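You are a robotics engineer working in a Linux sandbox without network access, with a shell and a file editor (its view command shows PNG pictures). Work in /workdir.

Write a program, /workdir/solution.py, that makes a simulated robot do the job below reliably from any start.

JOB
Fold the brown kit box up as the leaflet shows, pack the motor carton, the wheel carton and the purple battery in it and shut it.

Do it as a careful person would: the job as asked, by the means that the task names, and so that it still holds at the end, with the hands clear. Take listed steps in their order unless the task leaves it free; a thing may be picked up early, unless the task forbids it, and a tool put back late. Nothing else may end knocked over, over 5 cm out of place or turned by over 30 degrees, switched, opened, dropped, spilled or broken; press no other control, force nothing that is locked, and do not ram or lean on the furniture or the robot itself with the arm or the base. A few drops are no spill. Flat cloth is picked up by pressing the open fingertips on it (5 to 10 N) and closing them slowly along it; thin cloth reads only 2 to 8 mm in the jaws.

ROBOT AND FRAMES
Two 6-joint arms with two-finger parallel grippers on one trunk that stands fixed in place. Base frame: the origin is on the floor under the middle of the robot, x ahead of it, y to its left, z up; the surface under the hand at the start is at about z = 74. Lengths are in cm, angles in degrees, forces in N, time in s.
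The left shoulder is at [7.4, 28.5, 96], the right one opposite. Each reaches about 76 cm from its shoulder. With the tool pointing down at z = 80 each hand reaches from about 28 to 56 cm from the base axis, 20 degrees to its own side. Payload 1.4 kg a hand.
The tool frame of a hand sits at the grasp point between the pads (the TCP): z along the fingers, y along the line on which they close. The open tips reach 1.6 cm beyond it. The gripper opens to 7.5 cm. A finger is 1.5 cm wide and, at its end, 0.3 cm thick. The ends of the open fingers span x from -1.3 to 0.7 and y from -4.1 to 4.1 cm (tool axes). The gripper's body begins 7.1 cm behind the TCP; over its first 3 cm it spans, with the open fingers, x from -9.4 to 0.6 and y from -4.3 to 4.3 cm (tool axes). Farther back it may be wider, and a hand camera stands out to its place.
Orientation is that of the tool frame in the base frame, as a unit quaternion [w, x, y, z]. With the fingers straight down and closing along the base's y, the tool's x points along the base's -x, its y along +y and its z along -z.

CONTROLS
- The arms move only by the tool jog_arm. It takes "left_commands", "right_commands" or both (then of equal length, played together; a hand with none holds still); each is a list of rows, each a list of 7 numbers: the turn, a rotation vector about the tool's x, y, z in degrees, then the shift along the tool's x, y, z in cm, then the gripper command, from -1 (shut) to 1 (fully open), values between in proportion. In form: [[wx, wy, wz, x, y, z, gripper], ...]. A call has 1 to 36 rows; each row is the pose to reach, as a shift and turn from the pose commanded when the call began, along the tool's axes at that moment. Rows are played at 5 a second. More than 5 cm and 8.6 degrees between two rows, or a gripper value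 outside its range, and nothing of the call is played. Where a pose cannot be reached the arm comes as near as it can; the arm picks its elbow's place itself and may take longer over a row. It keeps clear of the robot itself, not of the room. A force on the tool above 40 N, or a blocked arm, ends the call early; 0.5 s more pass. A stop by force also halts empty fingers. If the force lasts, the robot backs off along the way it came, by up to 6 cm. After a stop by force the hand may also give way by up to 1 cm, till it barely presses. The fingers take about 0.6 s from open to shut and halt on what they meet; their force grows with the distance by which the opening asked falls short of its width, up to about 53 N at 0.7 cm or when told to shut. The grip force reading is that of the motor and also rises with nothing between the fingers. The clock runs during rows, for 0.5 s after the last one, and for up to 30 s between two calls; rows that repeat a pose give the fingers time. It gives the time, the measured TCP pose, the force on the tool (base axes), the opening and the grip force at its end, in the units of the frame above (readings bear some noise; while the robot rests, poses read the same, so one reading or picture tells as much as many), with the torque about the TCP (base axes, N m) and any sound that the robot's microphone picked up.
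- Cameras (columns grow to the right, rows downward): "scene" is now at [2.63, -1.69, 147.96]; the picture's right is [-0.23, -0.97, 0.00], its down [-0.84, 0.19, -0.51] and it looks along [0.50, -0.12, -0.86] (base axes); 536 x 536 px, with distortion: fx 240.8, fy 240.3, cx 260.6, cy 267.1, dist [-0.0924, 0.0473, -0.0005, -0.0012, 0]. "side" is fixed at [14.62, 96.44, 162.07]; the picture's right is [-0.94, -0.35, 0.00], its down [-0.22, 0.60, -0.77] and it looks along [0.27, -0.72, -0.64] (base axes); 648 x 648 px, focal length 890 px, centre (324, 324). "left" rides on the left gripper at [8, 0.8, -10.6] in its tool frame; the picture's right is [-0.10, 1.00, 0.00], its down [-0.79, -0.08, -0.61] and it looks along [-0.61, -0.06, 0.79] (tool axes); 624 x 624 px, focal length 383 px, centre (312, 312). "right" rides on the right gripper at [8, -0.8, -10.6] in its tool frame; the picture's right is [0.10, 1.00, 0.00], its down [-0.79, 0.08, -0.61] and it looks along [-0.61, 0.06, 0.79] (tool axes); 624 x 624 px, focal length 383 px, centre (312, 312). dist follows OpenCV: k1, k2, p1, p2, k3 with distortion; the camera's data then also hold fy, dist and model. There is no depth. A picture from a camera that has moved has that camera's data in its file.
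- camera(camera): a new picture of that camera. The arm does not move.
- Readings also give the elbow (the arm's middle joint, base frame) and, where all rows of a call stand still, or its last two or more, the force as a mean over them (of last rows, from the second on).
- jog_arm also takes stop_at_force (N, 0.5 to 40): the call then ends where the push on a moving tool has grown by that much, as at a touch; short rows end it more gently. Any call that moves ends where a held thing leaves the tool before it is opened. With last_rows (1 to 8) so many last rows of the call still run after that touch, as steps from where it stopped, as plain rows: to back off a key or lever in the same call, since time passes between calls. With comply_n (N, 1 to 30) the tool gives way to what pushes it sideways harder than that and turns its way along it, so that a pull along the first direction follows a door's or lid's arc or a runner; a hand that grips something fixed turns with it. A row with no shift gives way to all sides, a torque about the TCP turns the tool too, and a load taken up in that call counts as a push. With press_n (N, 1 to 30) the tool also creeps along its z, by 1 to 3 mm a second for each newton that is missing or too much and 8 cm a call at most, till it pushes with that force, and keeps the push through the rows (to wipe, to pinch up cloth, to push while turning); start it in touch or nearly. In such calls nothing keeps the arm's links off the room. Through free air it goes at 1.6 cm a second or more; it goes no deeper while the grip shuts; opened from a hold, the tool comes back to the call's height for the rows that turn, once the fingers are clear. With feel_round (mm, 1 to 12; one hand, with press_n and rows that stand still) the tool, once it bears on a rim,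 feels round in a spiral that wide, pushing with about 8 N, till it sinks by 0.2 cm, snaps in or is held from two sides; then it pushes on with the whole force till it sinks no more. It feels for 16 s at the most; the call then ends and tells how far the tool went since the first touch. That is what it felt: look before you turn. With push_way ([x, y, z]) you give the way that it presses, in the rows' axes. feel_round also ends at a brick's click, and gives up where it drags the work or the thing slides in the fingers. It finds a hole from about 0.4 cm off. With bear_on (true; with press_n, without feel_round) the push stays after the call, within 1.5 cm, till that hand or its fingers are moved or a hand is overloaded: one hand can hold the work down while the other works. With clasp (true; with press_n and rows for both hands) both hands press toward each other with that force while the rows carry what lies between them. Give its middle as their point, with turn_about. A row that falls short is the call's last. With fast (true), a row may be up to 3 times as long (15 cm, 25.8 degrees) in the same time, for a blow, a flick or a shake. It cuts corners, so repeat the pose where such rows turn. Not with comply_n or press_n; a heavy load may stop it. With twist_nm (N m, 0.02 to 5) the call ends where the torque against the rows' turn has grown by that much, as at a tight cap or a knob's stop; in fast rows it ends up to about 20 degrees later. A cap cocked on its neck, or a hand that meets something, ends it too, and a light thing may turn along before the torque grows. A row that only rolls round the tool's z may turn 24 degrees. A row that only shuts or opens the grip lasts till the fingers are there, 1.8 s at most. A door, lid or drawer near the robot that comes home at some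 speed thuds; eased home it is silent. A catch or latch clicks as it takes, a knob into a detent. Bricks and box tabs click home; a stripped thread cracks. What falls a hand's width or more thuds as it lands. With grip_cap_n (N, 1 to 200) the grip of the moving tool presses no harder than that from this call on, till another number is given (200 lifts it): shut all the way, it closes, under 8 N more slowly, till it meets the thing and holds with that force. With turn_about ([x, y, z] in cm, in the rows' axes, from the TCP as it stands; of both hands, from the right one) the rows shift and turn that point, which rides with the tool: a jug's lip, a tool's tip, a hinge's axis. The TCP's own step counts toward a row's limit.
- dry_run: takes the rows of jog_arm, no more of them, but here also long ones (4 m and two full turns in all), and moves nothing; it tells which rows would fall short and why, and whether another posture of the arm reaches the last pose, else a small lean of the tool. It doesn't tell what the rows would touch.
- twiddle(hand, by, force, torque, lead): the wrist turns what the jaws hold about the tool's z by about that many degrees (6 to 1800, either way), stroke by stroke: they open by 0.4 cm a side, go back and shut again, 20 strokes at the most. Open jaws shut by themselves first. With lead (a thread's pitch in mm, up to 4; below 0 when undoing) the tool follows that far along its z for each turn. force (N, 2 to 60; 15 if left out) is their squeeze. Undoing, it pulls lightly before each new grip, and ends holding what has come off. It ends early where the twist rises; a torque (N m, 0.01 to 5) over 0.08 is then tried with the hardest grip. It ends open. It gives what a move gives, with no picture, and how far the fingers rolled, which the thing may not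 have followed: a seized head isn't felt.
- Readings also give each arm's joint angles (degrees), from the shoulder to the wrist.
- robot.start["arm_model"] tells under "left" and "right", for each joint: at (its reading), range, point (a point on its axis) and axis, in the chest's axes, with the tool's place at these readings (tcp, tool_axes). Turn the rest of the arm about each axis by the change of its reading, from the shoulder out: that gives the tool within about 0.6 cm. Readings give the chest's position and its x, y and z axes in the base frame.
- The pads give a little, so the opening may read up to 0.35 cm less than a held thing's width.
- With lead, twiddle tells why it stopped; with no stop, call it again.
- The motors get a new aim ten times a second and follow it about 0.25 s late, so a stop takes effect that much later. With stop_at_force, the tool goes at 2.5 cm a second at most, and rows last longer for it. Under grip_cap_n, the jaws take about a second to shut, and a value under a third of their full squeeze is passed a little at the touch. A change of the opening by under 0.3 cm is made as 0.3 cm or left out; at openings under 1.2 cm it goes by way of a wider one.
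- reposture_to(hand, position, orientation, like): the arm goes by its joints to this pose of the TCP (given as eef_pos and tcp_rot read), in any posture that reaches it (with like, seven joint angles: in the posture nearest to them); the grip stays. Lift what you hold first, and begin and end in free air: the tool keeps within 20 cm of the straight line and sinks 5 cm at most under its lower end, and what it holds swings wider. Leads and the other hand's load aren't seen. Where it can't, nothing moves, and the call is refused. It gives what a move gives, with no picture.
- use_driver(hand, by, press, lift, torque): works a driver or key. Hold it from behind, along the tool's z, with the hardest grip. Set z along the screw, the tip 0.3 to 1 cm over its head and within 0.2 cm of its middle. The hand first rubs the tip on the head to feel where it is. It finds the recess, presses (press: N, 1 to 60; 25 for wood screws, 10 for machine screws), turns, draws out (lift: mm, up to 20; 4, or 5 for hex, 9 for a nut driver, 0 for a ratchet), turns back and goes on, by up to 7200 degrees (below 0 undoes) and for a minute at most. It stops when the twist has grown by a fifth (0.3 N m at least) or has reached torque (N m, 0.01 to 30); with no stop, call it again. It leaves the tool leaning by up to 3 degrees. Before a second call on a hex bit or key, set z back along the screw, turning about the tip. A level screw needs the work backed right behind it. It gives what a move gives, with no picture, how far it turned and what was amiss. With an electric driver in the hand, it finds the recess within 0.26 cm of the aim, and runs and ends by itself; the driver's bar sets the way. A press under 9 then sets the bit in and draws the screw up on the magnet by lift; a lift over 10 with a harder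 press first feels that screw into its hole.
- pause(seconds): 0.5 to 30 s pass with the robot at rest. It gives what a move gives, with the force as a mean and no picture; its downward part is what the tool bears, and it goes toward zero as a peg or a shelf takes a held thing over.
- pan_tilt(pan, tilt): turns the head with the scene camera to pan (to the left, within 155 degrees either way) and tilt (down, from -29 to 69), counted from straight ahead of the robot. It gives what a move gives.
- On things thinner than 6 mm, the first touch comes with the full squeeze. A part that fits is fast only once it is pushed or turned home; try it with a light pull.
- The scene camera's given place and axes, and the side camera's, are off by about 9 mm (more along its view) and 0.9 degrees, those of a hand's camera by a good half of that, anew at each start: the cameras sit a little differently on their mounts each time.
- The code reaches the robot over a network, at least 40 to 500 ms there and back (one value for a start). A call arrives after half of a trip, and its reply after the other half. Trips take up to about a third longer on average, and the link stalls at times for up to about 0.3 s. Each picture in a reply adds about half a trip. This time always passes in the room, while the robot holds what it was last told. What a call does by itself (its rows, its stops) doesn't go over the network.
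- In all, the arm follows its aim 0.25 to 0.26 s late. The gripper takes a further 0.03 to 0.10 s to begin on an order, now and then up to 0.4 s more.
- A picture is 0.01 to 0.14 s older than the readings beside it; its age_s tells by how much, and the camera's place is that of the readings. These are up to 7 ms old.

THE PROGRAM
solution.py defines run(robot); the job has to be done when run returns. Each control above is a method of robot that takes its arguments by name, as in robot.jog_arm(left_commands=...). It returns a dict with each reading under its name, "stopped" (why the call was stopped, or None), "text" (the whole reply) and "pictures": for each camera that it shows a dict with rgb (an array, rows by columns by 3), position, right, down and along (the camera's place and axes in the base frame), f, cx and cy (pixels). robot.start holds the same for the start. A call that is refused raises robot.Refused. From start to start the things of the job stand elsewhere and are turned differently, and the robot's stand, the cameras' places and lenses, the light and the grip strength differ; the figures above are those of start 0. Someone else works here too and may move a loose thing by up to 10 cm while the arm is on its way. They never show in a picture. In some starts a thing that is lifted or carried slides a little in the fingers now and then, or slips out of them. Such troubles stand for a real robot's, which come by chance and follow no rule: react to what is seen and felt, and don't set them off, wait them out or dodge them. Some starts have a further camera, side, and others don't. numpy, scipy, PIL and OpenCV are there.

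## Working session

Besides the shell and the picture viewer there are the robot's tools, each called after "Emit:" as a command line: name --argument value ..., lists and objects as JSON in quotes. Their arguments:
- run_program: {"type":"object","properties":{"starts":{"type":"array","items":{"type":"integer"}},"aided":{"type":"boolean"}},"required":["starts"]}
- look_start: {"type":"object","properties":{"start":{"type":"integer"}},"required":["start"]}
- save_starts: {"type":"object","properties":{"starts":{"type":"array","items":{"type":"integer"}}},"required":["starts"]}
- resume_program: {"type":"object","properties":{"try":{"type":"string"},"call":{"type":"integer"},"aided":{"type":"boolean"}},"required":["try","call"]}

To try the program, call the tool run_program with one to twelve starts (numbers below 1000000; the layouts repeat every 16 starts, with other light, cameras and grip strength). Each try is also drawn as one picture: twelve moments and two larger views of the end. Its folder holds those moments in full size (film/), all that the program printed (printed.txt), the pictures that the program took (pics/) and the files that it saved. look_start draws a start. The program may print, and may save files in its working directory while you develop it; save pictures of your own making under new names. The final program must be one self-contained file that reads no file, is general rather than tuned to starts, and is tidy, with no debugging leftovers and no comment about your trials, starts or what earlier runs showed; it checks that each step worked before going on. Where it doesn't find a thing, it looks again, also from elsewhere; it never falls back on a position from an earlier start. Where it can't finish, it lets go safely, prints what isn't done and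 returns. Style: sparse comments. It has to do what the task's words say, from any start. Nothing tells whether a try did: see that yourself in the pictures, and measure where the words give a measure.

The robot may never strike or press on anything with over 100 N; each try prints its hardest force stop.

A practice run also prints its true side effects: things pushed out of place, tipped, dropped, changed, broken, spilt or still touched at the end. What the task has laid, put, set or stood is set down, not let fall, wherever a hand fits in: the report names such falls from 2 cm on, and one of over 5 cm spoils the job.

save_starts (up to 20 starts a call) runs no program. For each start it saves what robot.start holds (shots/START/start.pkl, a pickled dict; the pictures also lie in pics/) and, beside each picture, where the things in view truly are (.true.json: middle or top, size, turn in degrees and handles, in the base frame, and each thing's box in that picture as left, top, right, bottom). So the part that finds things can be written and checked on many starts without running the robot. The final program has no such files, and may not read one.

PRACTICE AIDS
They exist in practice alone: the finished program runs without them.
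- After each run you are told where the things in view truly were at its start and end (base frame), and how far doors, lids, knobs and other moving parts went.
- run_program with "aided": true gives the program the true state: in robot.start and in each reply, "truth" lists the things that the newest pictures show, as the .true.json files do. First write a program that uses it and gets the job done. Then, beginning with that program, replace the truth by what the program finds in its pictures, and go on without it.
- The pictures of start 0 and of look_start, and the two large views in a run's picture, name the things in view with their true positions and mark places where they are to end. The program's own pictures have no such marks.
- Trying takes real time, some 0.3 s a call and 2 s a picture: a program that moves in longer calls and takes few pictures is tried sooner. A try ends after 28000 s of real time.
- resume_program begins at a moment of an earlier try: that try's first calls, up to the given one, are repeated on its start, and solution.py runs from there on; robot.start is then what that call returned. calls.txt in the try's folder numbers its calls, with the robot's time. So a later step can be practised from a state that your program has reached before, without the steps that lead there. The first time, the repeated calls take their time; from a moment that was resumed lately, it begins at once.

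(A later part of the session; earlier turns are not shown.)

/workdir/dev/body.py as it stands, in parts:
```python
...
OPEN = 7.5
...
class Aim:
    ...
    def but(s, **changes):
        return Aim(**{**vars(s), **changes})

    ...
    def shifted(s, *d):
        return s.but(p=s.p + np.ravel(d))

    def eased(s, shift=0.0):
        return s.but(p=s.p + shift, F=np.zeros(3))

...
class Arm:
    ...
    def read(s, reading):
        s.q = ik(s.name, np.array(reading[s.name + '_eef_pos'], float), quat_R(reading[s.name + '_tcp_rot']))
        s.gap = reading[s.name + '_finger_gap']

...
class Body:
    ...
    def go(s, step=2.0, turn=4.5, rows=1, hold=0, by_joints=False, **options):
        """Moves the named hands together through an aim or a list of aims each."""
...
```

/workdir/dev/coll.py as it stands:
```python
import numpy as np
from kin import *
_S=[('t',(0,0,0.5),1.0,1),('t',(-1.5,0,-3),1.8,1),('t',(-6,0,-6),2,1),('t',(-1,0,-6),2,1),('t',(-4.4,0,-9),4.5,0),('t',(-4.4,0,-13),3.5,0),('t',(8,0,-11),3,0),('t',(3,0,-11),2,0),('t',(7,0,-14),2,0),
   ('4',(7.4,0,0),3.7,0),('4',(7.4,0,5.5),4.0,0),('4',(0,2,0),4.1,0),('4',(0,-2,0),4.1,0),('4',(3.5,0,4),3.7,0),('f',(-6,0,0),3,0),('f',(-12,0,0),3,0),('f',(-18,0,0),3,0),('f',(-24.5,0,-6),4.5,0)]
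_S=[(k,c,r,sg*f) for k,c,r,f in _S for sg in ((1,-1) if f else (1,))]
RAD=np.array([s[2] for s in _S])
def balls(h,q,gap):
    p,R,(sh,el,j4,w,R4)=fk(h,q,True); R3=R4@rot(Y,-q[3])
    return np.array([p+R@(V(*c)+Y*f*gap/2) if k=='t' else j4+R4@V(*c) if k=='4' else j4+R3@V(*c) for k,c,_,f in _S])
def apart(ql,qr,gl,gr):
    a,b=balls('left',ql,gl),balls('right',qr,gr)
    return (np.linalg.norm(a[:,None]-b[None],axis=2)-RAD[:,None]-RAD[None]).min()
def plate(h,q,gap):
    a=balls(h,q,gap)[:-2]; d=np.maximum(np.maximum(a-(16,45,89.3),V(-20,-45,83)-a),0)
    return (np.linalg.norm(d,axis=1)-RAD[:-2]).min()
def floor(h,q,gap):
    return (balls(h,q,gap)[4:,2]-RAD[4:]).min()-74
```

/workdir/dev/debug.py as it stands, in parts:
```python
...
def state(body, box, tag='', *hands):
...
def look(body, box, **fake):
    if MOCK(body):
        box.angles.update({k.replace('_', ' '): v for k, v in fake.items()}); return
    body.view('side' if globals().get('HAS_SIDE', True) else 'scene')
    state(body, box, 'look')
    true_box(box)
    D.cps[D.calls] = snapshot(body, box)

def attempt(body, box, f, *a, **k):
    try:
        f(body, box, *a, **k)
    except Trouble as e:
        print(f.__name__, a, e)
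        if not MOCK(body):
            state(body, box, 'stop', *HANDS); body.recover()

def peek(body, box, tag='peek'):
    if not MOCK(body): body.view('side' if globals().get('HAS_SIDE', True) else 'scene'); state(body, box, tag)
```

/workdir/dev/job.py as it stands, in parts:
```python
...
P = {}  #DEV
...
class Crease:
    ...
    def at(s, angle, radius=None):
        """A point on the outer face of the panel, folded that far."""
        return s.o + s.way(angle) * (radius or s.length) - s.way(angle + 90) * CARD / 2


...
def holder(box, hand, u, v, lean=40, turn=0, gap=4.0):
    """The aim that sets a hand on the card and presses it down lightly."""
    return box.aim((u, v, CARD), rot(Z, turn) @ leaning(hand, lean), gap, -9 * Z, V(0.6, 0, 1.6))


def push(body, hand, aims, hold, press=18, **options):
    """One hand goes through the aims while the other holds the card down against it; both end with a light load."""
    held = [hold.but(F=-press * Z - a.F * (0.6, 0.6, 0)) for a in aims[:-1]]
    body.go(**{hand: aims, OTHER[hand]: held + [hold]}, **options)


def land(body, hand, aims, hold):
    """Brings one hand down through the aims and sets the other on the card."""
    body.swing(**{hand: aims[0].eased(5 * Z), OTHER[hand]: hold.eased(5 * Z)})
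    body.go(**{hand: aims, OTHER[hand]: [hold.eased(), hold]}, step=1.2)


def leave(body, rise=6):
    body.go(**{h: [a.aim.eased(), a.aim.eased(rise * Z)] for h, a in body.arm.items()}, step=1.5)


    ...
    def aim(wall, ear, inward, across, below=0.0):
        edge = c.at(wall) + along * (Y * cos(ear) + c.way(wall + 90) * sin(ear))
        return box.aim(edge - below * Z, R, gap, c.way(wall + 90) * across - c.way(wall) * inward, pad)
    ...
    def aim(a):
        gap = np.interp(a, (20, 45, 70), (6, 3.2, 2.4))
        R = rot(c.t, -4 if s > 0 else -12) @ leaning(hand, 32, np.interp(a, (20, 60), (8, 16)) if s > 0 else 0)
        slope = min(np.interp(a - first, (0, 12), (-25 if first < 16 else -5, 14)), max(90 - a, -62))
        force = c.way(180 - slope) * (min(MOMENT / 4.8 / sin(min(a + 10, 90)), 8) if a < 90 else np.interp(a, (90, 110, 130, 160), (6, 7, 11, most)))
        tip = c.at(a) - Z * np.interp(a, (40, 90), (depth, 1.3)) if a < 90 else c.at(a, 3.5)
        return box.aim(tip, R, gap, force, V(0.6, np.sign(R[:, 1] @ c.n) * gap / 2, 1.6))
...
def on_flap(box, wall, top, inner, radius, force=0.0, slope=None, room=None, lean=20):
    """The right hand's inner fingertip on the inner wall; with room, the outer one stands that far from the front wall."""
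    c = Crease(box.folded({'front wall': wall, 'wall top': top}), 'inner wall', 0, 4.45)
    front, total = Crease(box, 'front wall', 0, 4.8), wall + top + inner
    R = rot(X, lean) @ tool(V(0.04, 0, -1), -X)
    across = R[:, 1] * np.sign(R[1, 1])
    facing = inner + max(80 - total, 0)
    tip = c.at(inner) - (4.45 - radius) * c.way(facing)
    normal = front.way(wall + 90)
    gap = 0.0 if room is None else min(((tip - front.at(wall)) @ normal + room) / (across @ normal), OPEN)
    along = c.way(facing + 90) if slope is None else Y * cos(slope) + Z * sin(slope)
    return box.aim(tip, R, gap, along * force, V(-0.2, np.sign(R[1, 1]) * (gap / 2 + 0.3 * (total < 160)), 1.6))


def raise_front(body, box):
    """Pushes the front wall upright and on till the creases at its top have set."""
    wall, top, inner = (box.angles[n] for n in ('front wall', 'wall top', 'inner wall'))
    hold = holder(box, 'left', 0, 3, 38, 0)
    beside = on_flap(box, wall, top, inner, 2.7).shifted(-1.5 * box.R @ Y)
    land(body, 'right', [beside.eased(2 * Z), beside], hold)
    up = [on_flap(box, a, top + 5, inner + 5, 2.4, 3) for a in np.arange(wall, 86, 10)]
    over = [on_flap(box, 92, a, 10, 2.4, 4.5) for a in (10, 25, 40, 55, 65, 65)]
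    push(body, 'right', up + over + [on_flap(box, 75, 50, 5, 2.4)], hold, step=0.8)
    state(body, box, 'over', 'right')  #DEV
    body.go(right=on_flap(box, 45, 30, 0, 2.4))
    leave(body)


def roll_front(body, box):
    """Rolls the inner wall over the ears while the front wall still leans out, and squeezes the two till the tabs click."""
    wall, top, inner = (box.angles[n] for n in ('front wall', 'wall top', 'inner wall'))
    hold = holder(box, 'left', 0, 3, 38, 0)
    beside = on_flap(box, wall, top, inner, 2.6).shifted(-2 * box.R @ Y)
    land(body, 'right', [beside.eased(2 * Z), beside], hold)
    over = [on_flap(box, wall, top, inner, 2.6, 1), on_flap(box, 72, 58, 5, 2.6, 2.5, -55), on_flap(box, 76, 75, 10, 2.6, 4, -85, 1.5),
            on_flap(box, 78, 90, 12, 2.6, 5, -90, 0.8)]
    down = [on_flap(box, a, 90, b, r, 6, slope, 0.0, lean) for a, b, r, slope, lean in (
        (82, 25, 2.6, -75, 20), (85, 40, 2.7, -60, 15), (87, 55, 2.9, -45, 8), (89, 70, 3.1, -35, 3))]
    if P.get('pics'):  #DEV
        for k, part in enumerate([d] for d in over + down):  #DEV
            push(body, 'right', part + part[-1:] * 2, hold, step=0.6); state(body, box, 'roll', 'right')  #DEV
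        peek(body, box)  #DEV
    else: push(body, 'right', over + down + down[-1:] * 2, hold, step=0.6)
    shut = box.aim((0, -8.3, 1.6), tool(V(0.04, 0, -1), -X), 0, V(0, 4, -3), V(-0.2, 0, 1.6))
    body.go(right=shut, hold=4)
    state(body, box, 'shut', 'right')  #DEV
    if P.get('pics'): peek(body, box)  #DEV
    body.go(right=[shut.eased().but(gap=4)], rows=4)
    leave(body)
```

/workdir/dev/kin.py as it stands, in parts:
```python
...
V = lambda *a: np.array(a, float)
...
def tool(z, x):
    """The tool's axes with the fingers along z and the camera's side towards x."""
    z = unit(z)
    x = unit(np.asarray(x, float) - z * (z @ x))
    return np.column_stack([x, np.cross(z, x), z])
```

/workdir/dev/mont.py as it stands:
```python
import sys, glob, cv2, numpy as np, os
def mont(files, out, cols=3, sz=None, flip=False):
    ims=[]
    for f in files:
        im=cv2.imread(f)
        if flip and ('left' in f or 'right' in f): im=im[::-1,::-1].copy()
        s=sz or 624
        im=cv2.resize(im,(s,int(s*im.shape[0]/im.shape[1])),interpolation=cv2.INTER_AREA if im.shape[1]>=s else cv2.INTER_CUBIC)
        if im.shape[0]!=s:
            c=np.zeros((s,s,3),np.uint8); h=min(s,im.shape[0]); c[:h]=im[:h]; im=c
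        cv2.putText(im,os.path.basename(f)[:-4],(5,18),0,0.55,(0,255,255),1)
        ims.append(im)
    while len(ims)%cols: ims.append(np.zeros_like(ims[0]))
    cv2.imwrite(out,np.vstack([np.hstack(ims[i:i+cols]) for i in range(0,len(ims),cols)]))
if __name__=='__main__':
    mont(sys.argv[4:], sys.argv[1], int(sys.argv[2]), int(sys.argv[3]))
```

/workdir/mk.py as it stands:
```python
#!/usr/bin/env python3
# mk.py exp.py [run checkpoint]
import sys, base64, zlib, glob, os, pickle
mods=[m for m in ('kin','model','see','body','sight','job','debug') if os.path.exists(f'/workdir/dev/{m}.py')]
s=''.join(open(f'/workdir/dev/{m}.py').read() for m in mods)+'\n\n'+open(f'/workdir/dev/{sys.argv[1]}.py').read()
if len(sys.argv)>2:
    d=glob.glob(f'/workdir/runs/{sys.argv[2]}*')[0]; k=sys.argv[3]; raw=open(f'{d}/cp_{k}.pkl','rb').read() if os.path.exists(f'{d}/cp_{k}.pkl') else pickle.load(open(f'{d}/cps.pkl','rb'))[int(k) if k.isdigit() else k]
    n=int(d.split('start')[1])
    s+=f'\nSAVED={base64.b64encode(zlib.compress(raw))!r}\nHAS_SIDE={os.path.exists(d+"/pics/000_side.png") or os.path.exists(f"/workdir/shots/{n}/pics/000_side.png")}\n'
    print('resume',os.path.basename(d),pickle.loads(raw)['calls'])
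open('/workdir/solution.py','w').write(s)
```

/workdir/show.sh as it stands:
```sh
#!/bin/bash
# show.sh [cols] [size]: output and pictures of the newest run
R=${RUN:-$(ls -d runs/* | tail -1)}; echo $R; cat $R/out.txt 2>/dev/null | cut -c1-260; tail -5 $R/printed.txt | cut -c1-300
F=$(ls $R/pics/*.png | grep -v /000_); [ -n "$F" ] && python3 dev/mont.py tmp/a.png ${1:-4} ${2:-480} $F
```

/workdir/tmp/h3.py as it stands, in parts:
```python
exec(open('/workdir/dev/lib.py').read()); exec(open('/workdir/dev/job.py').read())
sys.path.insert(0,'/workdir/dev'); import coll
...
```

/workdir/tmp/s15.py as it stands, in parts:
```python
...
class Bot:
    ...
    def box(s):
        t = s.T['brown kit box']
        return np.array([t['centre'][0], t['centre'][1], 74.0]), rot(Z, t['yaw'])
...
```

```bash
cd /workdir && python3 - <<'E'
s=open('dev/job.py').read()
a=s.index('def raise_front'); 
s=s[:a]+'''def roll_front(body, box):
    """Pushes the front wall upright, rolls the inner wall over the ears, and squeezes the two till the tabs click."""
    wall, top, inner = (box.angles[n] for n in ('front wall', 'wall top', 'inner wall'))
    hold = holder(box, 'left', 0, 3, 38, 0)
    beside = on_flap(box, wall, top, inner, 2.7).shifted(-2 * box.R @ Y)
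    land(body, 'right', [beside.eased(2 * Z), beside], hold)
    up = [on_flap(box, a, top + 3, inner + 3, 2.4, 3) for a in np.arange(wall, 86, 10)]
    over = [on_flap(box, 91, a, 8, 2.4, 5, -a / 1.1 + 5) for a in (10, 25, 40, 55) if a > top]
    down = [on_flap(box, 91, *row) for row in (
        (70, 9, 2.5, 6, -65, 1.5), (85, 10, 2.5, 7, -75, 0.8), (92, 22, 2.6, 7, -80, 0.3), (92, 38, 2.7, 7, -70, 0.1, 15),
        (92, 52, 2.8, 6, -60, 0, 8), (90, 66, 3.0, 4, -50, 0, 3))]
    if P.get('pics'):  #DEV
        for k, part in enumerate([up + over] + [[d] for d in down]):  #DEV
            push(body, 'right', part + part[-1:] * 2, hold, step=0.6); state(body, box, 'roll', 'right')  #DEV
        peek(body, box)  #DEV
    else: push(body, 'right', up + over + down + down[-1:] * 2, hold, step=0.6)
    shut = box.aim((0, -8.3, 1.8), tool(V(0.04, 0, -1), -X), 0, V(0, 0, 0), V(-0.2, 0, 1.6))
    body.go(right=shut, hold=4)
    state(body, box, 'shut', 'right')  #DEV
    body.go(right=shut, hold=2)
    state(body, box, 'shut', 'right')  #DEV
    if P.get('pics'): peek(body, box)  #DEV
    body.go(right=[shut.eased().but(gap=4)], rows=4)
    leave(body, 10)
'''
open('dev/job.py','w').write(s)
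E
cat > dev/e43.py <<'E'
def exp(body, box):
    P.update(pics=1)
    attempt(body, box, roll_front); look(body, box)
E
./mk.py e43 086 237 && python3 dev/mock.py 11
```

```text
resume 086_start11 237
mock ok 39
```

Emit:
resume_program --try "086_start11" --call 237 --aided true

```text
start 11: the program ran to its end; ended at 730 s after 17 calls; force stops 0; side effects: none; picture: runs/088_start11/film.png
truly, at the start (base frame, cm): brown kit box middle [38.7, 5.2, 74.1], turned 9.0 degrees; motor carton middle [48.6, -21.8, 75.9], turned -85.0 degrees; brown kit box inside top [38.7, 5.4, 74.3], turned 9.0 degrees; wheel carton middle [41.2, -22.2, 75.6], turned -85.0 degrees; purple battery middle [33.7, -22.6, 75.2], turned -90.0 degrees; blue parts tray middle [41.2, -22.2, 74.6], turned -87.0 degrees; brown kit box inner wall middle [41.3, -11.1, 74.1], turned to 0.0 degrees (shut 90.0, open 0.0); brown kit box left side middle [27.3, 3.4, 74.1], turned to 0.0 degrees (shut 90.0, open 0.0); brown kit box left front ear middle [29.0, -7.7, 74.1], turned to -0.0 degrees (shut 90.0, open 0.0); brown kit box wall top middle [40.9, -8.4, 74.1], turned to -0.0 degrees (shut 90.0, open 0.0); brown kit box front wall middle [40.4, -5.7, 74.1], turned to -0.0 degrees (shut 90.0, open 0.0); brown kit box left back ear middle [25.6, 14.3, 74.1], turned to 0.0 degrees (shut 90.0, open 0.0); brown kit box back wall middle [37.0, 16.2, 74.1], turned to -0.0 degrees (shut 90.0, open 0.0); brown kit box right front ear middle [51.9, -4.1, 74.1], turned to -0.0 degrees (shut 90.0, open 0.0); brown kit box left lid wing middle [24.9, 25.3, 74.1], turned to 0.0 degrees (shut 90.0, open 0.0); brown kit box right side middle [50.1, 7.0, 74.1], turned to 0.0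 degrees (shut 90.0, open 0.0)
truly, at the end (base frame, cm): brown kit box middle [38.5, 9.2, 74.1], turned 6.0 degrees; motor carton middle [48.6, -21.8, 75.9], turned -85.0 degrees; brown kit box inside top [38.5, 9.4, 74.3], turned 6.0 degrees; wheel carton middle [41.2, -22.2, 75.6], turned -85.0 degrees; purple battery middle [33.7, -22.6, 75.2], turned -90.0 degrees; brown kit box inner wall middle [39.6, -1.5, 80.7], turned to 1.5 degrees (shut 90.0, open 0.0); brown kit box wall top middle [39.7, -2.3, 78.2], turned to 57.4 degrees (shut 90.0, open 0.0); brown kit box front wall middle [39.5, -0.9, 76.0], turned to 49.7 degrees (shut 90.0, open 0.0); brown kit box right front ear middle [45.5, 1.6, 76.5], turned to 89.3 degrees (shut 90.0, open 0.0); brown kit box left front ear middle [33.2, 0.3, 76.5], turned to 88.4 degrees (shut 90.0, open 0.0); brown kit box right side middle [47.6, 10.2, 76.6], turned to 90.4 degrees (shut 90.0, open 0.0); brown kit box back wall middle [37.4, 20.3, 74.1], turned to 0.0 degrees (shut 90.0, open 0.0); brown kit box left side middle [29.4, 8.3, 76.6], turned to 91.5 degrees (shut 90.0, open 0.0); brown kit box right back ear middle [47.8, 20.9, 76.6], turned to -29.0 degrees (shut 90.0, open 0.0); brown kit box left back ear middle [27.1, 18.9, 76.6], turned to -27.6 degrees (shut 90.0, open 0.0); brown kit box lid middle [36.3, 30.8, 74.1], turned to 0.0 degrees (shut 90.0, open 0.0)
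truly, parts that move: brown kit box inner wall turns from 90 (shut) to 0 (open) degrees: 0 at the start, 0 to 13.6 on the way, 1.5 at the end; brown kit box left side turns from 90 (shut) to 0 (open) degrees: 0 at the start, 0 to 91.9 on the way, 91.5 at the end; brown kit box left front ear turns from 90 (shut) to 0 (open) degrees: -0 at the start, -0 to 90.1 on the way, 88.4 at the end; brown kit box wall top turns from 90 (shut) to 0 (open) degrees: -0 at the start, -0 to 98.3 on the way, 57.4 at the end; brown kit box front wall turns from 90 (shut) to 0 (open) degrees: -0 at the start, -0 to 90.6 on the way, 49.7 at the end; brown kit box left back ear turns from 90 (shut) to 0 (open) degrees: 0 at the start, -27.6 to 0 on the way, -27.6 at the end; brown kit box back wall turns from 90 (shut) to 0 (open) degrees: -0 at the start, -1.9 to 0.1 on the way, 0 at the end; brown kit box right front ear turns from 90 (shut) to 0 (open) degrees: -0 at the start, -0 to 91.3 on the way, 89.3 at the end
```

```bash
cd /workdir && ./show.sh 3 600
```

```text
runs/088_start11
[241 707s] roll: box 0.0 0.0 0.1 y0 t0 | IW 13 WT 47 FW 91 RFE 90 LFE 90 LS 92 RS 89 LBE -28 RBE -29 | r 0.5,-5.2,7.0 e 0.5,0.7,0.5 F -0,3,-5 g 0.0/36
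[242 709s] roll: box 0.1 -0.0 0.1 y0 t0 | IW 7 WT 56 FW 87 RFE 91 LFE 90 LS 92 RS 89 LBE -28 RBE -29 | r 0.7,-3.0,8.1 e 0.7,2.4,2.4 F 0,-1,-6 g 5.0/0
[243 712s] roll: box 0.1 -0.0 0.1 y0 t0 | IW 6 WT 96 FW 86 RFE 90 LFE 90 LS 92 RS 90 LBE -28 RBE -29 | r 0.6,-3.3,6.7 e 0.6,2.1,1.9 F 0,-0,-8 g 4.3/0
[244 714s] roll: box 0.1 -0.0 0.1 y0 t0 | IW 8 WT 96 FW 86 RFE 90 LFE 90 LS 92 RS 90 LBE -28 RBE -29 | r 0.7,-3.7,6.5 e 0.7,1.8,2.5 F 1,0,-10 g 3.9/0
[245 717s] roll: box 0.1 -0.0 0.1 y0 t0 | IW 10 WT 98 FW 88 RFE 90 LFE 90 LS 92 RS 90 LBE -28 RBE -29 | r 0.6,-3.9,5.9 e 0.6,1.9,2.6 F 1,2,-12 g 3.2/0
[246 719s] roll: box 0.1 -0.0 0.1 y0 t0 | IW 11 WT 98 FW 88 RFE 90 LFE 90 LS 92 RS 90 LBE -28 RBE -29 | r 0.5,-4.2,5.2 e 0.5,2.0,2.5 F 1,2,-10 g 2.6/0
[247 722s] roll: box 0.1 -0.0 0.1 y0 t0 | IW 11 WT 98 FW 88 RFE 90 LFE 90 LS 92 RS 90 LBE -28 RBE -29 | r 0.5,-4.4,4.9 e 0.5,2.1,2.7 F 1,2,-9 g 2.3/0
[248 722s] peek: box 0.1 -0.0 0.1 y0 t0 | IW 11 WT 98 FW 88 RFE 90 LFE 90 LS 92 RS 90 LBE -28 RBE -29
[249 723s] shut: box 0.1 -0.0 0.1 y0 t0 | IW 13 WT 98 FW 88 RFE 90 LFE 90 LS 92 RS 90 LBE -28 RBE -29 | r 0.7,-6.1,4.2 e 0.7,2.2,2.4 F 0,-1,-8 g 0.0/40
[250 725s] shut: box 0.1 -0.0 0.1 y0 t0 | IW 13 WT 98 FW 88 RFE 90 LFE 90 LS 92 RS 90 LBE -28 RBE -29 | r 0.7,-6.1,4.2 e 0.7,2.2,2.4 F 0,-1,-7 g 0.0/40
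[251 725s] peek: box 0.1 -0.0 0.1 y0 t0 | IW 13 WT 98 FW 88 RFE 90 LFE 90 LS 92 RS 90 LBE -28 RBE -29
[254 730s] look: box -0.2 -0.6 0.1 y-1 t0 | IW 2 WT 57 FW 50 RFE 89 LFE 88 RS 90 LS 92 RBE -29 LBE -28
```

```bash
cd /workdir && python3 - <<'E'
s=open('dev/job.py').read()
s=s.replace("""    up = [on_flap(box, a, top + 3, inner + 3, 2.4, 3) for a in np.arange(wall, 86, 10)]
    over = [on_flap(box, 91, a, 8, 2.4, 5, -a / 1.1 + 5) for a in (10, 25, 40, 55) if a > top]
""","""    up = [on_flap(box, a, top + 3, inner + 3, 2.3, 3, room=np.interp(a, (35, 85), (0, 5)) if a > 35 else None) for a in np.arange(wall, 86, 10)]
    over = [on_flap(box, 91, a, 8, 2.2, 4.5, -a * 1.05, 4.6 - a / 25) for a in (10, 25, 40, 55) if a > top]
""")
s=s.replace("(70, 9, 2.5, 6, -65, 1.5), (85, 10, 2.5, 7, -75, 0.8), (92, 22, 2.6, 7, -80, 0.3), (92, 38, 2.7, 7, -70, 0.1, 15),","(70, 9, 2.3, 5.5, -72, 1.8), (85, 10, 2.4, 6.5, -80, 0.9), (92, 22, 2.6, 7, -80, 0.3), (92, 38, 2.7, 7, -70, 0.1, 15),")
s=s.replace("gap = 0.0 if room is None else min(((tip - front.at(wall)) @ normal + room) / (across @ normal), OPEN)","gap = 0.0 if room is None else np.clip(((tip - front.at(wall)) @ normal + room) / (across @ normal), 0, OPEN)")
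open('dev/job.py','w').write(s)
E
./mk.py e43 086 237 && python3 dev/mock.py 11
```

```text
resume 086_start11 237
mock ok 38
```

Emit:
resume_program --try "086_start11" --call 237 --aided true

```text
start 11: the program ran to its end; ended at 729 s after 17 calls; force stops 0; side effects: none; picture: runs/089_start11/film.png
truly, at the start (base frame, cm): brown kit box middle [38.7, 5.2, 74.1], turned 9.0 degrees; motor carton middle [48.6, -21.8, 75.9], turned -85.0 degrees; brown kit box inside top [38.7, 5.4, 74.3], turned 9.0 degrees; wheel carton middle [41.2, -22.2, 75.6], turned -85.0 degrees; purple battery middle [33.7, -22.6, 75.2], turned -90.0 degrees; blue parts tray middle [41.2, -22.2, 74.6], turned -87.0 degrees; brown kit box inner wall middle [41.3, -11.1, 74.1], turned to 0.0 degrees (shut 90.0, open 0.0); brown kit box left side middle [27.3, 3.4, 74.1], turned to 0.0 degrees (shut 90.0, open 0.0); brown kit box left front ear middle [29.0, -7.7, 74.1], turned to -0.0 degrees (shut 90.0, open 0.0); brown kit box wall top middle [40.9, -8.4, 74.1], turned to -0.0 degrees (shut 90.0, open 0.0); brown kit box front wall middle [40.4, -5.7, 74.1], turned to -0.0 degrees (shut 90.0, open 0.0); brown kit box left back ear middle [25.6, 14.3, 74.1], turned to 0.0 degrees (shut 90.0, open 0.0); brown kit box back wall middle [37.0, 16.2, 74.1], turned to -0.0 degrees (shut 90.0, open 0.0); brown kit box right front ear middle [51.9, -4.1, 74.1], turned to -0.0 degrees (shut 90.0, open 0.0); brown kit box left lid wing middle [24.9, 25.3, 74.1], turned to 0.0 degrees (shut 90.0, open 0.0); brown kit box right side middle [50.1, 7.0, 74.1], turned to 0.0 degrees (shut 90.0, open 0.0)
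truly, at the end (base frame, cm): brown kit box middle [38.4, 10.9, 74.1], turned 6.0 degrees; motor carton middle [48.6, -21.8, 75.9], turned -85.0 degrees; brown kit box inside top [38.3, 11.1, 74.3], turned 6.0 degrees; wheel carton middle [41.2, -22.2, 75.6], turned -85.0 degrees; purple battery middle [33.7, -22.6, 75.2], turned -90.0 degrees; brown kit box inner wall middle [39.4, 1.4, 80.0], turned to 31.7 degrees (shut 90.0, open 0.0); brown kit box wall top middle [39.7, -0.5, 78.3], turned to 57.9 degrees (shut 90.0, open 0.0); brown kit box front wall middle [39.5, 0.8, 76.1], turned to 52.0 degrees (shut 90.0, open 0.0); brown kit box right front ear middle [45.5, 3.3, 76.5], turned to 89.0 degrees (shut 90.0, open 0.0); brown kit box left front ear middle [33.2, 1.9, 76.5], turned to 88.5 degrees (shut 90.0, open 0.0); brown kit box right side middle [47.4, 11.9, 76.6], turned to 90.2 degrees (shut 90.0, open 0.0); brown kit box left side middle [29.3, 9.9, 76.6], turned to 91.5 degrees (shut 90.0, open 0.0); brown kit box back wall middle [37.1, 21.9, 74.2], turned to 0.0 degrees (shut 90.0, open 0.0); brown kit box right back ear middle [47.5, 22.7, 76.6], turned to -29.0 degrees (shut 90.0, open 0.0); brown kit box left back ear middle [26.9, 20.4, 76.6], turned to -27.6 degrees (shut 90.0, open 0.0); brown kit box lid middle [35.9, 32.4, 74.2], turned to -0.0 degrees (shut 90.0, open 0.0)
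truly, parts that move: brown kit box inner wall turns from 90 (shut) to 0 (open) degrees: 0 at the start, 0 to 60.5 on the way, 31.7 at the end; brown kit box left side turns from 90 (shut) to 0 (open) degrees: 0 at the start, 0 to 91.7 on the way, 91.5 at the end; brown kit box left front ear turns from 90 (shut) to 0 (open) degrees: -0 at the start, -0 to 90.1 on the way, 88.5 at the end; brown kit box wall top turns from 90 (shut) to 0 (open) degrees: -0 at the start, -0 to 98.6 on the way, 57.9 at the end; brown kit box front wall turns from 90 (shut) to 0 (open) degrees: -0 at the start, -0 to 90.6 on the way, 52 at the end; brown kit box left back ear turns from 90 (shut) to 0 (open) degrees: 0 at the start, -27.6 to 0 on the way, -27.6 at the end; brown kit box back wall turns from 90 (shut) to 0 (open) degrees: -0 at the start, -0.1 to 0.1 on the way, 0 at the end; brown kit box right front ear turns from 90 (shut) to 0 (open) degrees: -0 at the start, -0 to 90.6 on the way, 89 at the end
```

```bash
cd /workdir && ./show.sh 3 600
```

```text
runs/089_start11
[240 706s] roll: box 0.0 0.0 0.1 y0 t0 | WT 45 IW 12 FW 91 RFE 91 LFE 90 LS 92 RS 89 LBE -28 RBE -29 | r 0.7,-5.6,7.0 e 0.7,0.5,0.5 F -0,2,-5 g 5.2/0
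[241 708s] roll: box 0.1 -0.0 0.1 y0 t0 | WT 64 IW 12 FW 90 RFE 91 LFE 90 LS 92 RS 89 LBE -28 RBE -29 | r 0.7,-5.4,5.8 e 0.7,0.3,0.1 F -1,2,-6 g 5.3/0
[242 710s] roll: box 0.1 -0.0 0.1 y0 t0 | WT 92 IW 11 FW 90 RFE 90 LFE 90 LS 92 RS 89 LBE -28 RBE -29 | r 0.6,-5.3,4.3 e 0.6,0.1,-0.6 F -1,0,-5 g 4.4/1
[243 713s] roll: box 0.1 -0.0 0.1 y0 t0 | WT 98 IW 13 FW 89 RFE 90 LFE 90 LS 92 RS 90 LBE -28 RBE -29 | r 0.6,-5.6,3.9 e 0.6,-0.1,-0.1 F -1,1,-7 g 4.0/1
[244 715s] roll: box 0.1 -0.0 0.1 y0 t0 | WT 98 IW 24 FW 90 RFE 90 LFE 90 LS 92 RS 90 LBE -28 RBE -29 | r 0.6,-5.7,3.5 e 0.6,0.1,0.3 F -0,3,-8 g 3.1/3
[245 718s] roll: box 0.1 -0.0 0.1 y0 t0 | WT 98 IW 34 FW 90 RFE 90 LFE 90 LS 92 RS 90 LBE -28 RBE -29 | r 0.4,-6.1,3.1 e 0.4,0.1,0.4 F -1,4,-9 g 2.7/4
   !! 246 stopped in row 5 (right hand): the held thing left the tool; the commanded pose is now the measured one
[247 721s] roll: box 0.1 -0.0 0.1 y0 t0 | WT 99 IW 48 FW 90 RFE 90 LFE 90 LS 92 RS 90 LBE -28 RBE -29 | r 0.4,-6.5,2.7 e 0.4,0.0,0.5 F -1,3,-7 g 2.2/5
[248 721s] peek: box 0.1 -0.0 0.1 y0 t0 | WT 99 IW 48 FW 90 RFE 90 LFE 90 LS 92 RS 90 LBE -28 RBE -29
[249 723s] shut: box 0.1 -0.0 0.1 y0 t0 | WT 98 IW 60 FW 89 RFE 90 LFE 90 LS 92 RS 90 LBE -28 RBE -29 | r 0.4,-8.0,2.6 e 0.4,0.3,0.8 F -1,1,-8 g 1.6/49
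[250 724s] shut: box 0.1 -0.0 0.1 y0 t0 | WT 98 IW 60 FW 89 RFE 90 LFE 90 LS 92 RS 90 LBE -28 RBE -29 | r 0.4,-8.0,2.6 e 0.4,0.3,0.8 F -1,1,-9 g 1.6/49
[251 724s] peek: box 0.1 -0.0 0.1 y0 t0 | WT 98 IW 60 FW 89 RFE 90 LFE 90 LS 92 RS 90 LBE -28 RBE -29
[254 729s] look: box -0.1 1.1 0.1 y-1 t0 | IW 32 WT 58 FW 52 RFE 89 LFE 88 RS 90 LS 92 RBE -29 LBE -28
```

```bash
cd /workdir && python3 - <<'E'
s=open('dev/job.py').read()
s=s.replace("""        (92, 52, 2.8, 6, -60, 0, 8), (90, 66, 3.0, 4, -50, 0, 3))]""","""        (96, 42, 3.3, 6, -70, 0, 8), (96, 52, 4.2, 5, -70, 0, 3))]""")
s=s.replace("""    shut = box.aim((0, -8.3, 1.8), tool(V(0.04, 0, -1), -X), 0, V(0, 0, 0), V(-0.2, 0, 1.6))
    body.go(right=shut, hold=4)
""","""    shut = box.aim((0, -8.3, 0.5), tool(V(0.04, 0, -1), -X), 0, V(0, 0, -2), V(-0.2, 0, 1.6))
    body.go(right=shut.shifted(0.9 * box.R @ Y).but(gap=2.8, F=-4 * Z), rows=3, hold=2)
    state(body, box, 'low', 'right')  #DEV
    body.go(right=shut, rows=4, hold=3)
""")
s=s.replace("(92, 38, 2.7, 7, -70, 0.1, 15),","(94, 32, 2.8, 7, -75, 0.1, 15),")
open('dev/job.py','w').write(s)
E
./mk.py e43 086 237 && python3 dev/mock.py 11
```

```text
resume 086_start11 237
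mock ok 40
```

Emit:
resume_program --try "086_start11" --call 237 --aided true

```text
start 11: the program ran to its end; ended at 729 s after 17 calls; force stops 0; side effects: kit box front is still touched; kit box inner is still touched; picture: runs/090_start11/film.png
truly, at the start (base frame, cm): brown kit box middle [38.7, 5.2, 74.1], turned 9.0 degrees; motor carton middle [48.6, -21.8, 75.9], turned -85.0 degrees; brown kit box inside top [38.7, 5.4, 74.3], turned 9.0 degrees; wheel carton middle [41.2, -22.2, 75.6], turned -85.0 degrees; purple battery middle [33.7, -22.6, 75.2], turned -90.0 degrees; blue parts tray middle [41.2, -22.2, 74.6], turned -87.0 degrees; brown kit box inner wall middle [41.3, -11.1, 74.1], turned to 0.0 degrees (shut 90.0, open 0.0); brown kit box left side middle [27.3, 3.4, 74.1], turned to 0.0 degrees (shut 90.0, open 0.0); brown kit box left front ear middle [29.0, -7.7, 74.1], turned to -0.0 degrees (shut 90.0, open 0.0); brown kit box wall top middle [40.9, -8.4, 74.1], turned to -0.0 degrees (shut 90.0, open 0.0); brown kit box front wall middle [40.4, -5.7, 74.1], turned to -0.0 degrees (shut 90.0, open 0.0); brown kit box left back ear middle [25.6, 14.3, 74.1], turned to 0.0 degrees (shut 90.0, open 0.0); brown kit box back wall middle [37.0, 16.2, 74.1], turned to -0.0 degrees (shut 90.0, open 0.0); brown kit box right front ear middle [51.9, -4.1, 74.1], turned to -0.0 degrees (shut 90.0, open 0.0); brown kit box left lid wing middle [24.9, 25.3, 74.1], turned to 0.0 degrees (shut 90.0, open 0.0); brown kit box right side middle [50.1, 7.0, 74.1], turned to 0.0 degrees (shut 90.0, open 0.0)
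truly, at the end (base frame, cm): brown kit box middle [38.3, 7.8, 81.5], turned 7.0 degrees; motor carton middle [48.6, -21.8, 75.9], turned -85.0 degrees; brown kit box inside top [38.3, 8.0, 81.6], turned 7.0 degrees; wheel carton middle [41.2, -22.2, 75.6], turned -85.0 degrees; purple battery middle [33.7, -22.6, 75.2], turned -90.0 degrees; brown kit box inner wall middle [39.1, 1.8, 86.2], turned to 74.0 degrees (shut 90.0, open 0.0); brown kit box front wall middle [39.4, -0.5, 85.3], turned to 83.9 degrees (shut 90.0, open 0.0); brown kit box wall top middle [39.3, -0.1, 87.9], turned to 62.1 degrees (shut 90.0, open 0.0); brown kit box right front ear middle [45.5, 0.8, 85.3], turned to 89.3 degrees (shut 90.0, open 0.0); brown kit box left front ear middle [33.2, -0.8, 85.1], turned to 89.4 degrees (shut 90.0, open 0.0); brown kit box back wall middle [36.9, 18.6, 79.6], turned to -1.5 degrees (shut 90.0, open 0.0); brown kit box right side middle [47.3, 9.4, 84.0], turned to 90.2 degrees (shut 90.0, open 0.0); brown kit box left side middle [29.2, 7.0, 83.7], turned to 91.4 degrees (shut 90.0, open 0.0); brown kit box right back ear middle [47.3, 20.0, 82.2], turned to -29.0 degrees (shut 90.0, open 0.0); brown kit box left back ear middle [26.6, 17.3, 81.9], turned to -27.6 degrees (shut 90.0, open 0.0); brown kit box lid middle [35.6, 28.9, 77.5], turned to -0.5 degrees (shut 90.0, open 0.0)
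truly, parts that move: brown kit box inner wall turns from 90 (shut) to 0 (open) degrees: 0 at the start, 0 to 110.9 on the way, 74 at the end; brown kit box left side turns from 90 (shut) to 0 (open) degrees: 0 at the start, 0 to 91.7 on the way, 91.4 at the end; brown kit box left front ear turns from 90 (shut) to 0 (open) degrees: -0 at the start, -0 to 90.1 on the way, 89.4 at the end; brown kit box wall top turns from 90 (shut) to 0 (open) degrees: -0 at the start, -0 to 98.7 on the way, 62.1 at the end; brown kit box front wall turns from 90 (shut) to 0 (open) degrees: -0 at the start, -0 to 90.6 on the way, 83.9 at the end; brown kit box left back ear turns from 90 (shut) to 0 (open) degrees: 0 at the start, -27.6 to 0 on the way, -27.6 at the end; brown kit box back wall turns from 90 (shut) to 0 (open) degrees: -0 at the start, -1.5 to 0.1 on the way, -1.5 at the end; brown kit box right front ear turns from 90 (shut) to 0 (open) degrees: -0 at the start, -0 to 90.6 on the way, 89.3 at the end
```

```bash
cd /workdir && ./show.sh 3 600
```

```text
runs/090_start11
[240 706s] roll: box 0.0 0.0 0.1 y0 t0 | WT 45 IW 12 FW 91 RFE 91 LFE 90 LS 92 RS 89 LBE -28 RBE -29 | r 0.7,-5.6,7.0 e 0.7,0.5,0.5 F -0,2,-5 g 5.2/0
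[241 708s] roll: box 0.1 -0.0 0.1 y0 t0 | WT 66 IW 12 FW 90 RFE 91 LFE 90 LS 92 RS 89 LBE -28 RBE -29 | r 0.7,-5.4,5.7 e 0.7,0.3,-0.0 F -1,1,-5 g 5.3/0
[242 710s] roll: box 0.1 -0.0 0.1 y0 t0 | WT 91 IW 10 FW 90 RFE 90 LFE 90 LS 92 RS 89 LBE -28 RBE -29 | r 0.6,-5.3,4.4 e 0.6,0.1,-0.5 F -1,0,-5 g 4.4/1
[243 713s] roll: box 0.1 -0.0 0.1 y0 t0 | WT 98 IW 13 FW 89 RFE 90 LFE 90 LS 92 RS 90 LBE -28 RBE -29 | r 0.6,-5.5,3.9 e 0.6,-0.1,-0.1 F -1,1,-7 g 4.0/1
[244 715s] roll: box 0.1 -0.0 0.1 y0 t0 | WT 98 IW 22 FW 90 RFE 90 LFE 90 LS 92 RS 90 LBE -28 RBE -29 | r 0.6,-5.5,3.5 e 0.6,0.1,0.2 F -0,2,-8 g 3.3/2
[245 718s] roll: box 0.1 -0.0 0.1 y0 t0 | WT 98 IW 31 FW 90 RFE 90 LFE 90 LS 92 RS 90 LBE -28 RBE -29 | r 0.5,-5.6,2.9 e 0.5,-0.0,0.5 F -0,3,-9 g 3.1/4
[246 720s] roll: box 0.1 -0.0 0.1 y0 t0 | IW 40 WT 99 FW 90 RFE 90 LFE 90 LS 92 RS 90 LBE -28 RBE -29 | r 0.4,-5.6,2.3 e 0.4,-0.0,0.9 F -0,3,-10 g 3.1/3
[247 720s] peek: box 0.1 -0.0 0.1 y0 t0 | IW 40 WT 99 FW 90 RFE 90 LFE 90 LS 92 RS 90 LBE -28 RBE -29
[248 722s] low: box 0.1 -0.0 0.1 y0 t0 | IW 55 FW 90 WT 98 RFE 90 LFE 90 LS 92 RS 90 LBE -28 RBE -29 | r 0.4,-7.4,0.9 e 0.4,-0.0,0.4 F -1,1,-7 g 2.8/2
[249 724s] shut: box 0.1 -0.0 0.1 y0 t0 | IW 111 FW 90 WT 69 RFE 90 LFE 90 LS 91 RS 90 LBE -28 RBE -29 | r 0.5,-8.4,1.0 e 0.5,-0.1,0.5 F -1,1,-5 g 0.8/53
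[250 725s] shut: box 0.1 -0.0 0.1 y0 t0 | IW 111 FW 90 WT 69 RFE 90 LFE 90 LS 91 RS 90 LBE -28 RBE -29 | r 0.5,-8.4,1.0 e 0.5,-0.1,0.5 F -1,1,-5 g 0.8/53
[251 725s] peek: box 0.1 -0.0 0.1 y0 t0 | IW 111 FW 90 WT 69 RFE 90 LFE 90 LS 91 RS 90 LBE -28 RBE -29
[254 729s] look: box -0.4 -1.9 7.5 y0 t9 | IW 74 FW 84 WT 62 RFE 89 LFE 89 BW -2 RS 90 LS 91 RBE -29 LBE -28
```

```bash
cd /workdir && python3 - <<'E'
s=open('dev/job.py').read()
a=s.index("    body.go(right=shut, hold=2)\n")
s=s[:a]+'''    body.go(right=shut.but(F=-14 * Z), hold=4, grip_cap_n=6)
    state(body, box, 'seat', 'right')  #DEV
    if P.get('pics'): peek(body, box)  #DEV
    body.go(right=[shut.eased(), shut.eased().but(gap=OPEN), shut.eased(11 * Z).but(gap=OPEN)], rows=3, grip_cap_n=200)
    leave(body)
'''
open('dev/job.py','w').write(s)
E
./mk.py e43 086 237 && python3 dev/mock.py 11
```

```text
resume 086_start11 237
mock ok 42
```

Emit:
resume_program --try "086_start11" --call 237 --aided true

```text
start 11: the program ran to its end; ended at 733 s after 18 calls; force stops 0; side effects: none; picture: runs/091_start11/film.png
truly, at the start (base frame, cm): brown kit box middle [38.7, 5.2, 74.1], turned 9.0 degrees; motor carton middle [48.6, -21.8, 75.9], turned -85.0 degrees; brown kit box inside top [38.7, 5.4, 74.3], turned 9.0 degrees; wheel carton middle [41.2, -22.2, 75.6], turned -85.0 degrees; purple battery middle [33.7, -22.6, 75.2], turned -90.0 degrees; blue parts tray middle [41.2, -22.2, 74.6], turned -87.0 degrees; brown kit box inner wall middle [41.3, -11.1, 74.1], turned to 0.0 degrees (shut 90.0, open 0.0); brown kit box left side middle [27.3, 3.4, 74.1], turned to 0.0 degrees (shut 90.0, open 0.0); brown kit box left front ear middle [29.0, -7.7, 74.1], turned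 to -0.0 degrees (shut 90.0, open 0.0); brown kit box wall top middle [40.9, -8.4, 74.1], turned to -0.0 degrees (shut 90.0, open 0.0); brown kit box front wall middle [40.4, -5.7, 74.1], turned to -0.0 degrees (shut 90.0, open 0.0); brown kit box left back ear middle [25.6, 14.3, 74.1], turned to 0.0 degrees (shut 90.0, open 0.0); brown kit box back wall middle [37.0, 16.2, 74.1], turned to -0.0 degrees (shut 90.0, open 0.0); brown kit box right front ear middle [51.9, -4.1, 74.1], turned to -0.0 degrees (shut 90.0, open 0.0); brown kit box left lid wing middle [24.9, 25.3, 74.1], turned to 0.0 degrees (shut 90.0, open 0.0); brown kit box right side middle [50.1, 7.0, 74.1], turned to 0.0 degrees (shut 90.0, open 0.0)
truly, at the end (base frame, cm): brown kit box middle [38.7, 9.8, 74.1], turned 7.0 degrees; motor carton middle [48.6, -21.8, 75.9], turned -85.0 degrees; brown kit box inside top [38.7, 10.0, 74.3], turned 7.0 degrees; wheel carton middle [41.2, -22.2, 75.6], turned -85.0 degrees; purple battery middle [33.7, -22.6, 75.2], turned -90.0 degrees; brown kit box right side middle [47.8, 10.9, 76.6], turned to 90.3 degrees (shut 90.0, open 0.0); brown kit box wall top middle [39.7, 1.5, 79.0], turned to 81.6 degrees (shut 90.0, open 0.0); brown kit box inner wall middle [39.6, 1.9, 76.7], turned to 97.5 degrees (shut 90.0, open 0.0); brown kit box front wall middle [39.7, 1.2, 76.6], turned to 89.5 degrees (shut 90.0, open 0.0); brown kit box left side middle [29.7, 8.7, 76.6], turned to 91.5 degrees (shut 90.0, open 0.0); brown kit box right front ear middle [45.8, 2.2, 76.5], turned to 89.6 degrees (shut 90.0, open 0.0); brown kit box back wall middle [37.4, 20.8, 74.2], turned to 0.0 degrees (shut 90.0, open 0.0); brown kit box right back ear middle [47.8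, 21.6, 76.6], turned to -29.0 degrees (shut 90.0, open 0.0); brown kit box left front ear middle [33.5, 0.8, 76.5], turned to 89.6 degrees (shut 90.0, open 0.0); brown kit box left back ear middle [27.2, 19.2, 76.6], turned to -27.6 degrees (shut 90.0, open 0.0); brown kit box lid middle [36.1, 31.3, 74.2], turned to -0.0 degrees (shut 90.0, open 0.0)
truly, parts that move: brown kit box inner wall turns from 90 (shut) to 0 (open) degrees: 0 at the start, 0 to 108 on the way, 97.5 at the end; brown kit box left side turns from 90 (shut) to 0 (open) degrees: 0 at the start, 0 to 91.7 on the way, 91.5 at the end; brown kit box left front ear turns from 90 (shut) to 0 (open) degrees: -0 at the start, -0 to 90.1 on the way, 89.6 at the end; brown kit box wall top turns from 90 (shut) to 0 (open) degrees: -0 at the start, -0 to 98.7 on the way, 81.6 at the end; brown kit box front wall turns from 90 (shut) to 0 (open) degrees: -0 at the start, -0 to 90.5 on the way, 89.5 at the end; brown kit box left back ear turns from 90 (shut) to 0 (open) degrees: 0 at the start, -27.6 to 0 on the way, -27.6 at the end; brown kit box back wall turns from 90 (shut) to 0 (open) degrees: -0 at the start, -0.1 to 0.1 on the way, 0 at the end; brown kit box right front ear turns from 90 (shut) to 0 (open) degrees: -0 at the start, -0 to 90.6 on the way, 89.6 at the end
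```

```bash
cd /workdir && ./show.sh 3 600 | tail -12
```

```text
[243 713s] roll: box 0.1 -0.0 0.1 y0 t0 | WT 98 IW 13 FW 89 RFE 90 LFE 90 LS 92 RS 90 LBE -28 RBE -29 | r 0.7,-5.5,3.9 e 0.7,-0.0,-0.1 F -1,1,-6 g 4.0/1
[244 715s] roll: box 0.1 -0.0 0.1 y0 t0 | WT 98 IW 20 FW 90 RFE 90 LFE 90 LS 92 RS 90 LBE -28 RBE -29 | r 0.6,-5.5,3.5 e 0.6,0.1,0.2 F -1,2,-8 g 3.4/2
[245 718s] roll: box 0.1 -0.0 0.1 y0 t0 | WT 99 IW 30 FW 90 RFE 90 LFE 90 LS 92 RS 90 LBE -28 RBE -29 | r 0.6,-5.6,3.0 e 0.6,-0.0,0.6 F -0,3,-8 g 3.1/3
[246 720s] roll: box 0.1 -0.0 0.1 y0 t0 | WT 99 IW 38 FW 90 RFE 90 LFE 90 LS 92 RS 90 LBE -28 RBE -29 | r 0.5,-5.6,2.4 e 0.5,-0.0,1.1 F -0,3,-9 g 3.1/2
[247 720s] peek: box 0.1 -0.0 0.1 y0 t0 | WT 99 IW 38 FW 90 RFE 90 LFE 90 LS 92 RS 90 LBE -28 RBE -29
   !! 248 stopped in row 4 (right hand): the held thing left the tool; the commanded pose is now the measured one
[249 723s] low: box 0.1 -0.0 0.1 y0 t0 | IW 58 FW 90 WT 98 RFE 90 LFE 90 LS 92 RS 90 LBE -28 RBE -29 | r 0.4,-7.4,0.7 e 0.4,-0.0,0.2 F -1,1,-7 g 2.7/5
[250 725s] shut: box 0.1 -0.0 0.1 y0 t0 | FW 90 IW 108 WT 72 RFE 90 LFE 90 LS 92 RS 90 LBE -28 RBE -29 | r 0.5,-8.3,0.7 e 0.5,0.0,0.2 F -1,0,-4 g 0.8/52
   !! 251 heard: click, click
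[251 727s] seat: box 0.1 -0.0 0.1 y0 t0 | FW 90 IW 99 WT 82 RFE 90 LFE 90 LS 92 RS 90 LBE -28 RBE -29 | r 0.5,-8.2,0.3 e 0.5,0.1,-0.2 F -1,-0,-12 g 0.9/5
[252 727s] peek: box 0.1 -0.0 0.1 y0 t0 | FW 90 IW 99 WT 82 RFE 90 LFE 90 LS 92 RS 90 LBE -28 RBE -29
[255 733s] look: box 0.1 -0.0 0.1 y0 t0 | RS 90 WT 82 IW 98 FW 90 LS 92 RFE 90 RBE -29 LFE 90 LBE -28
```

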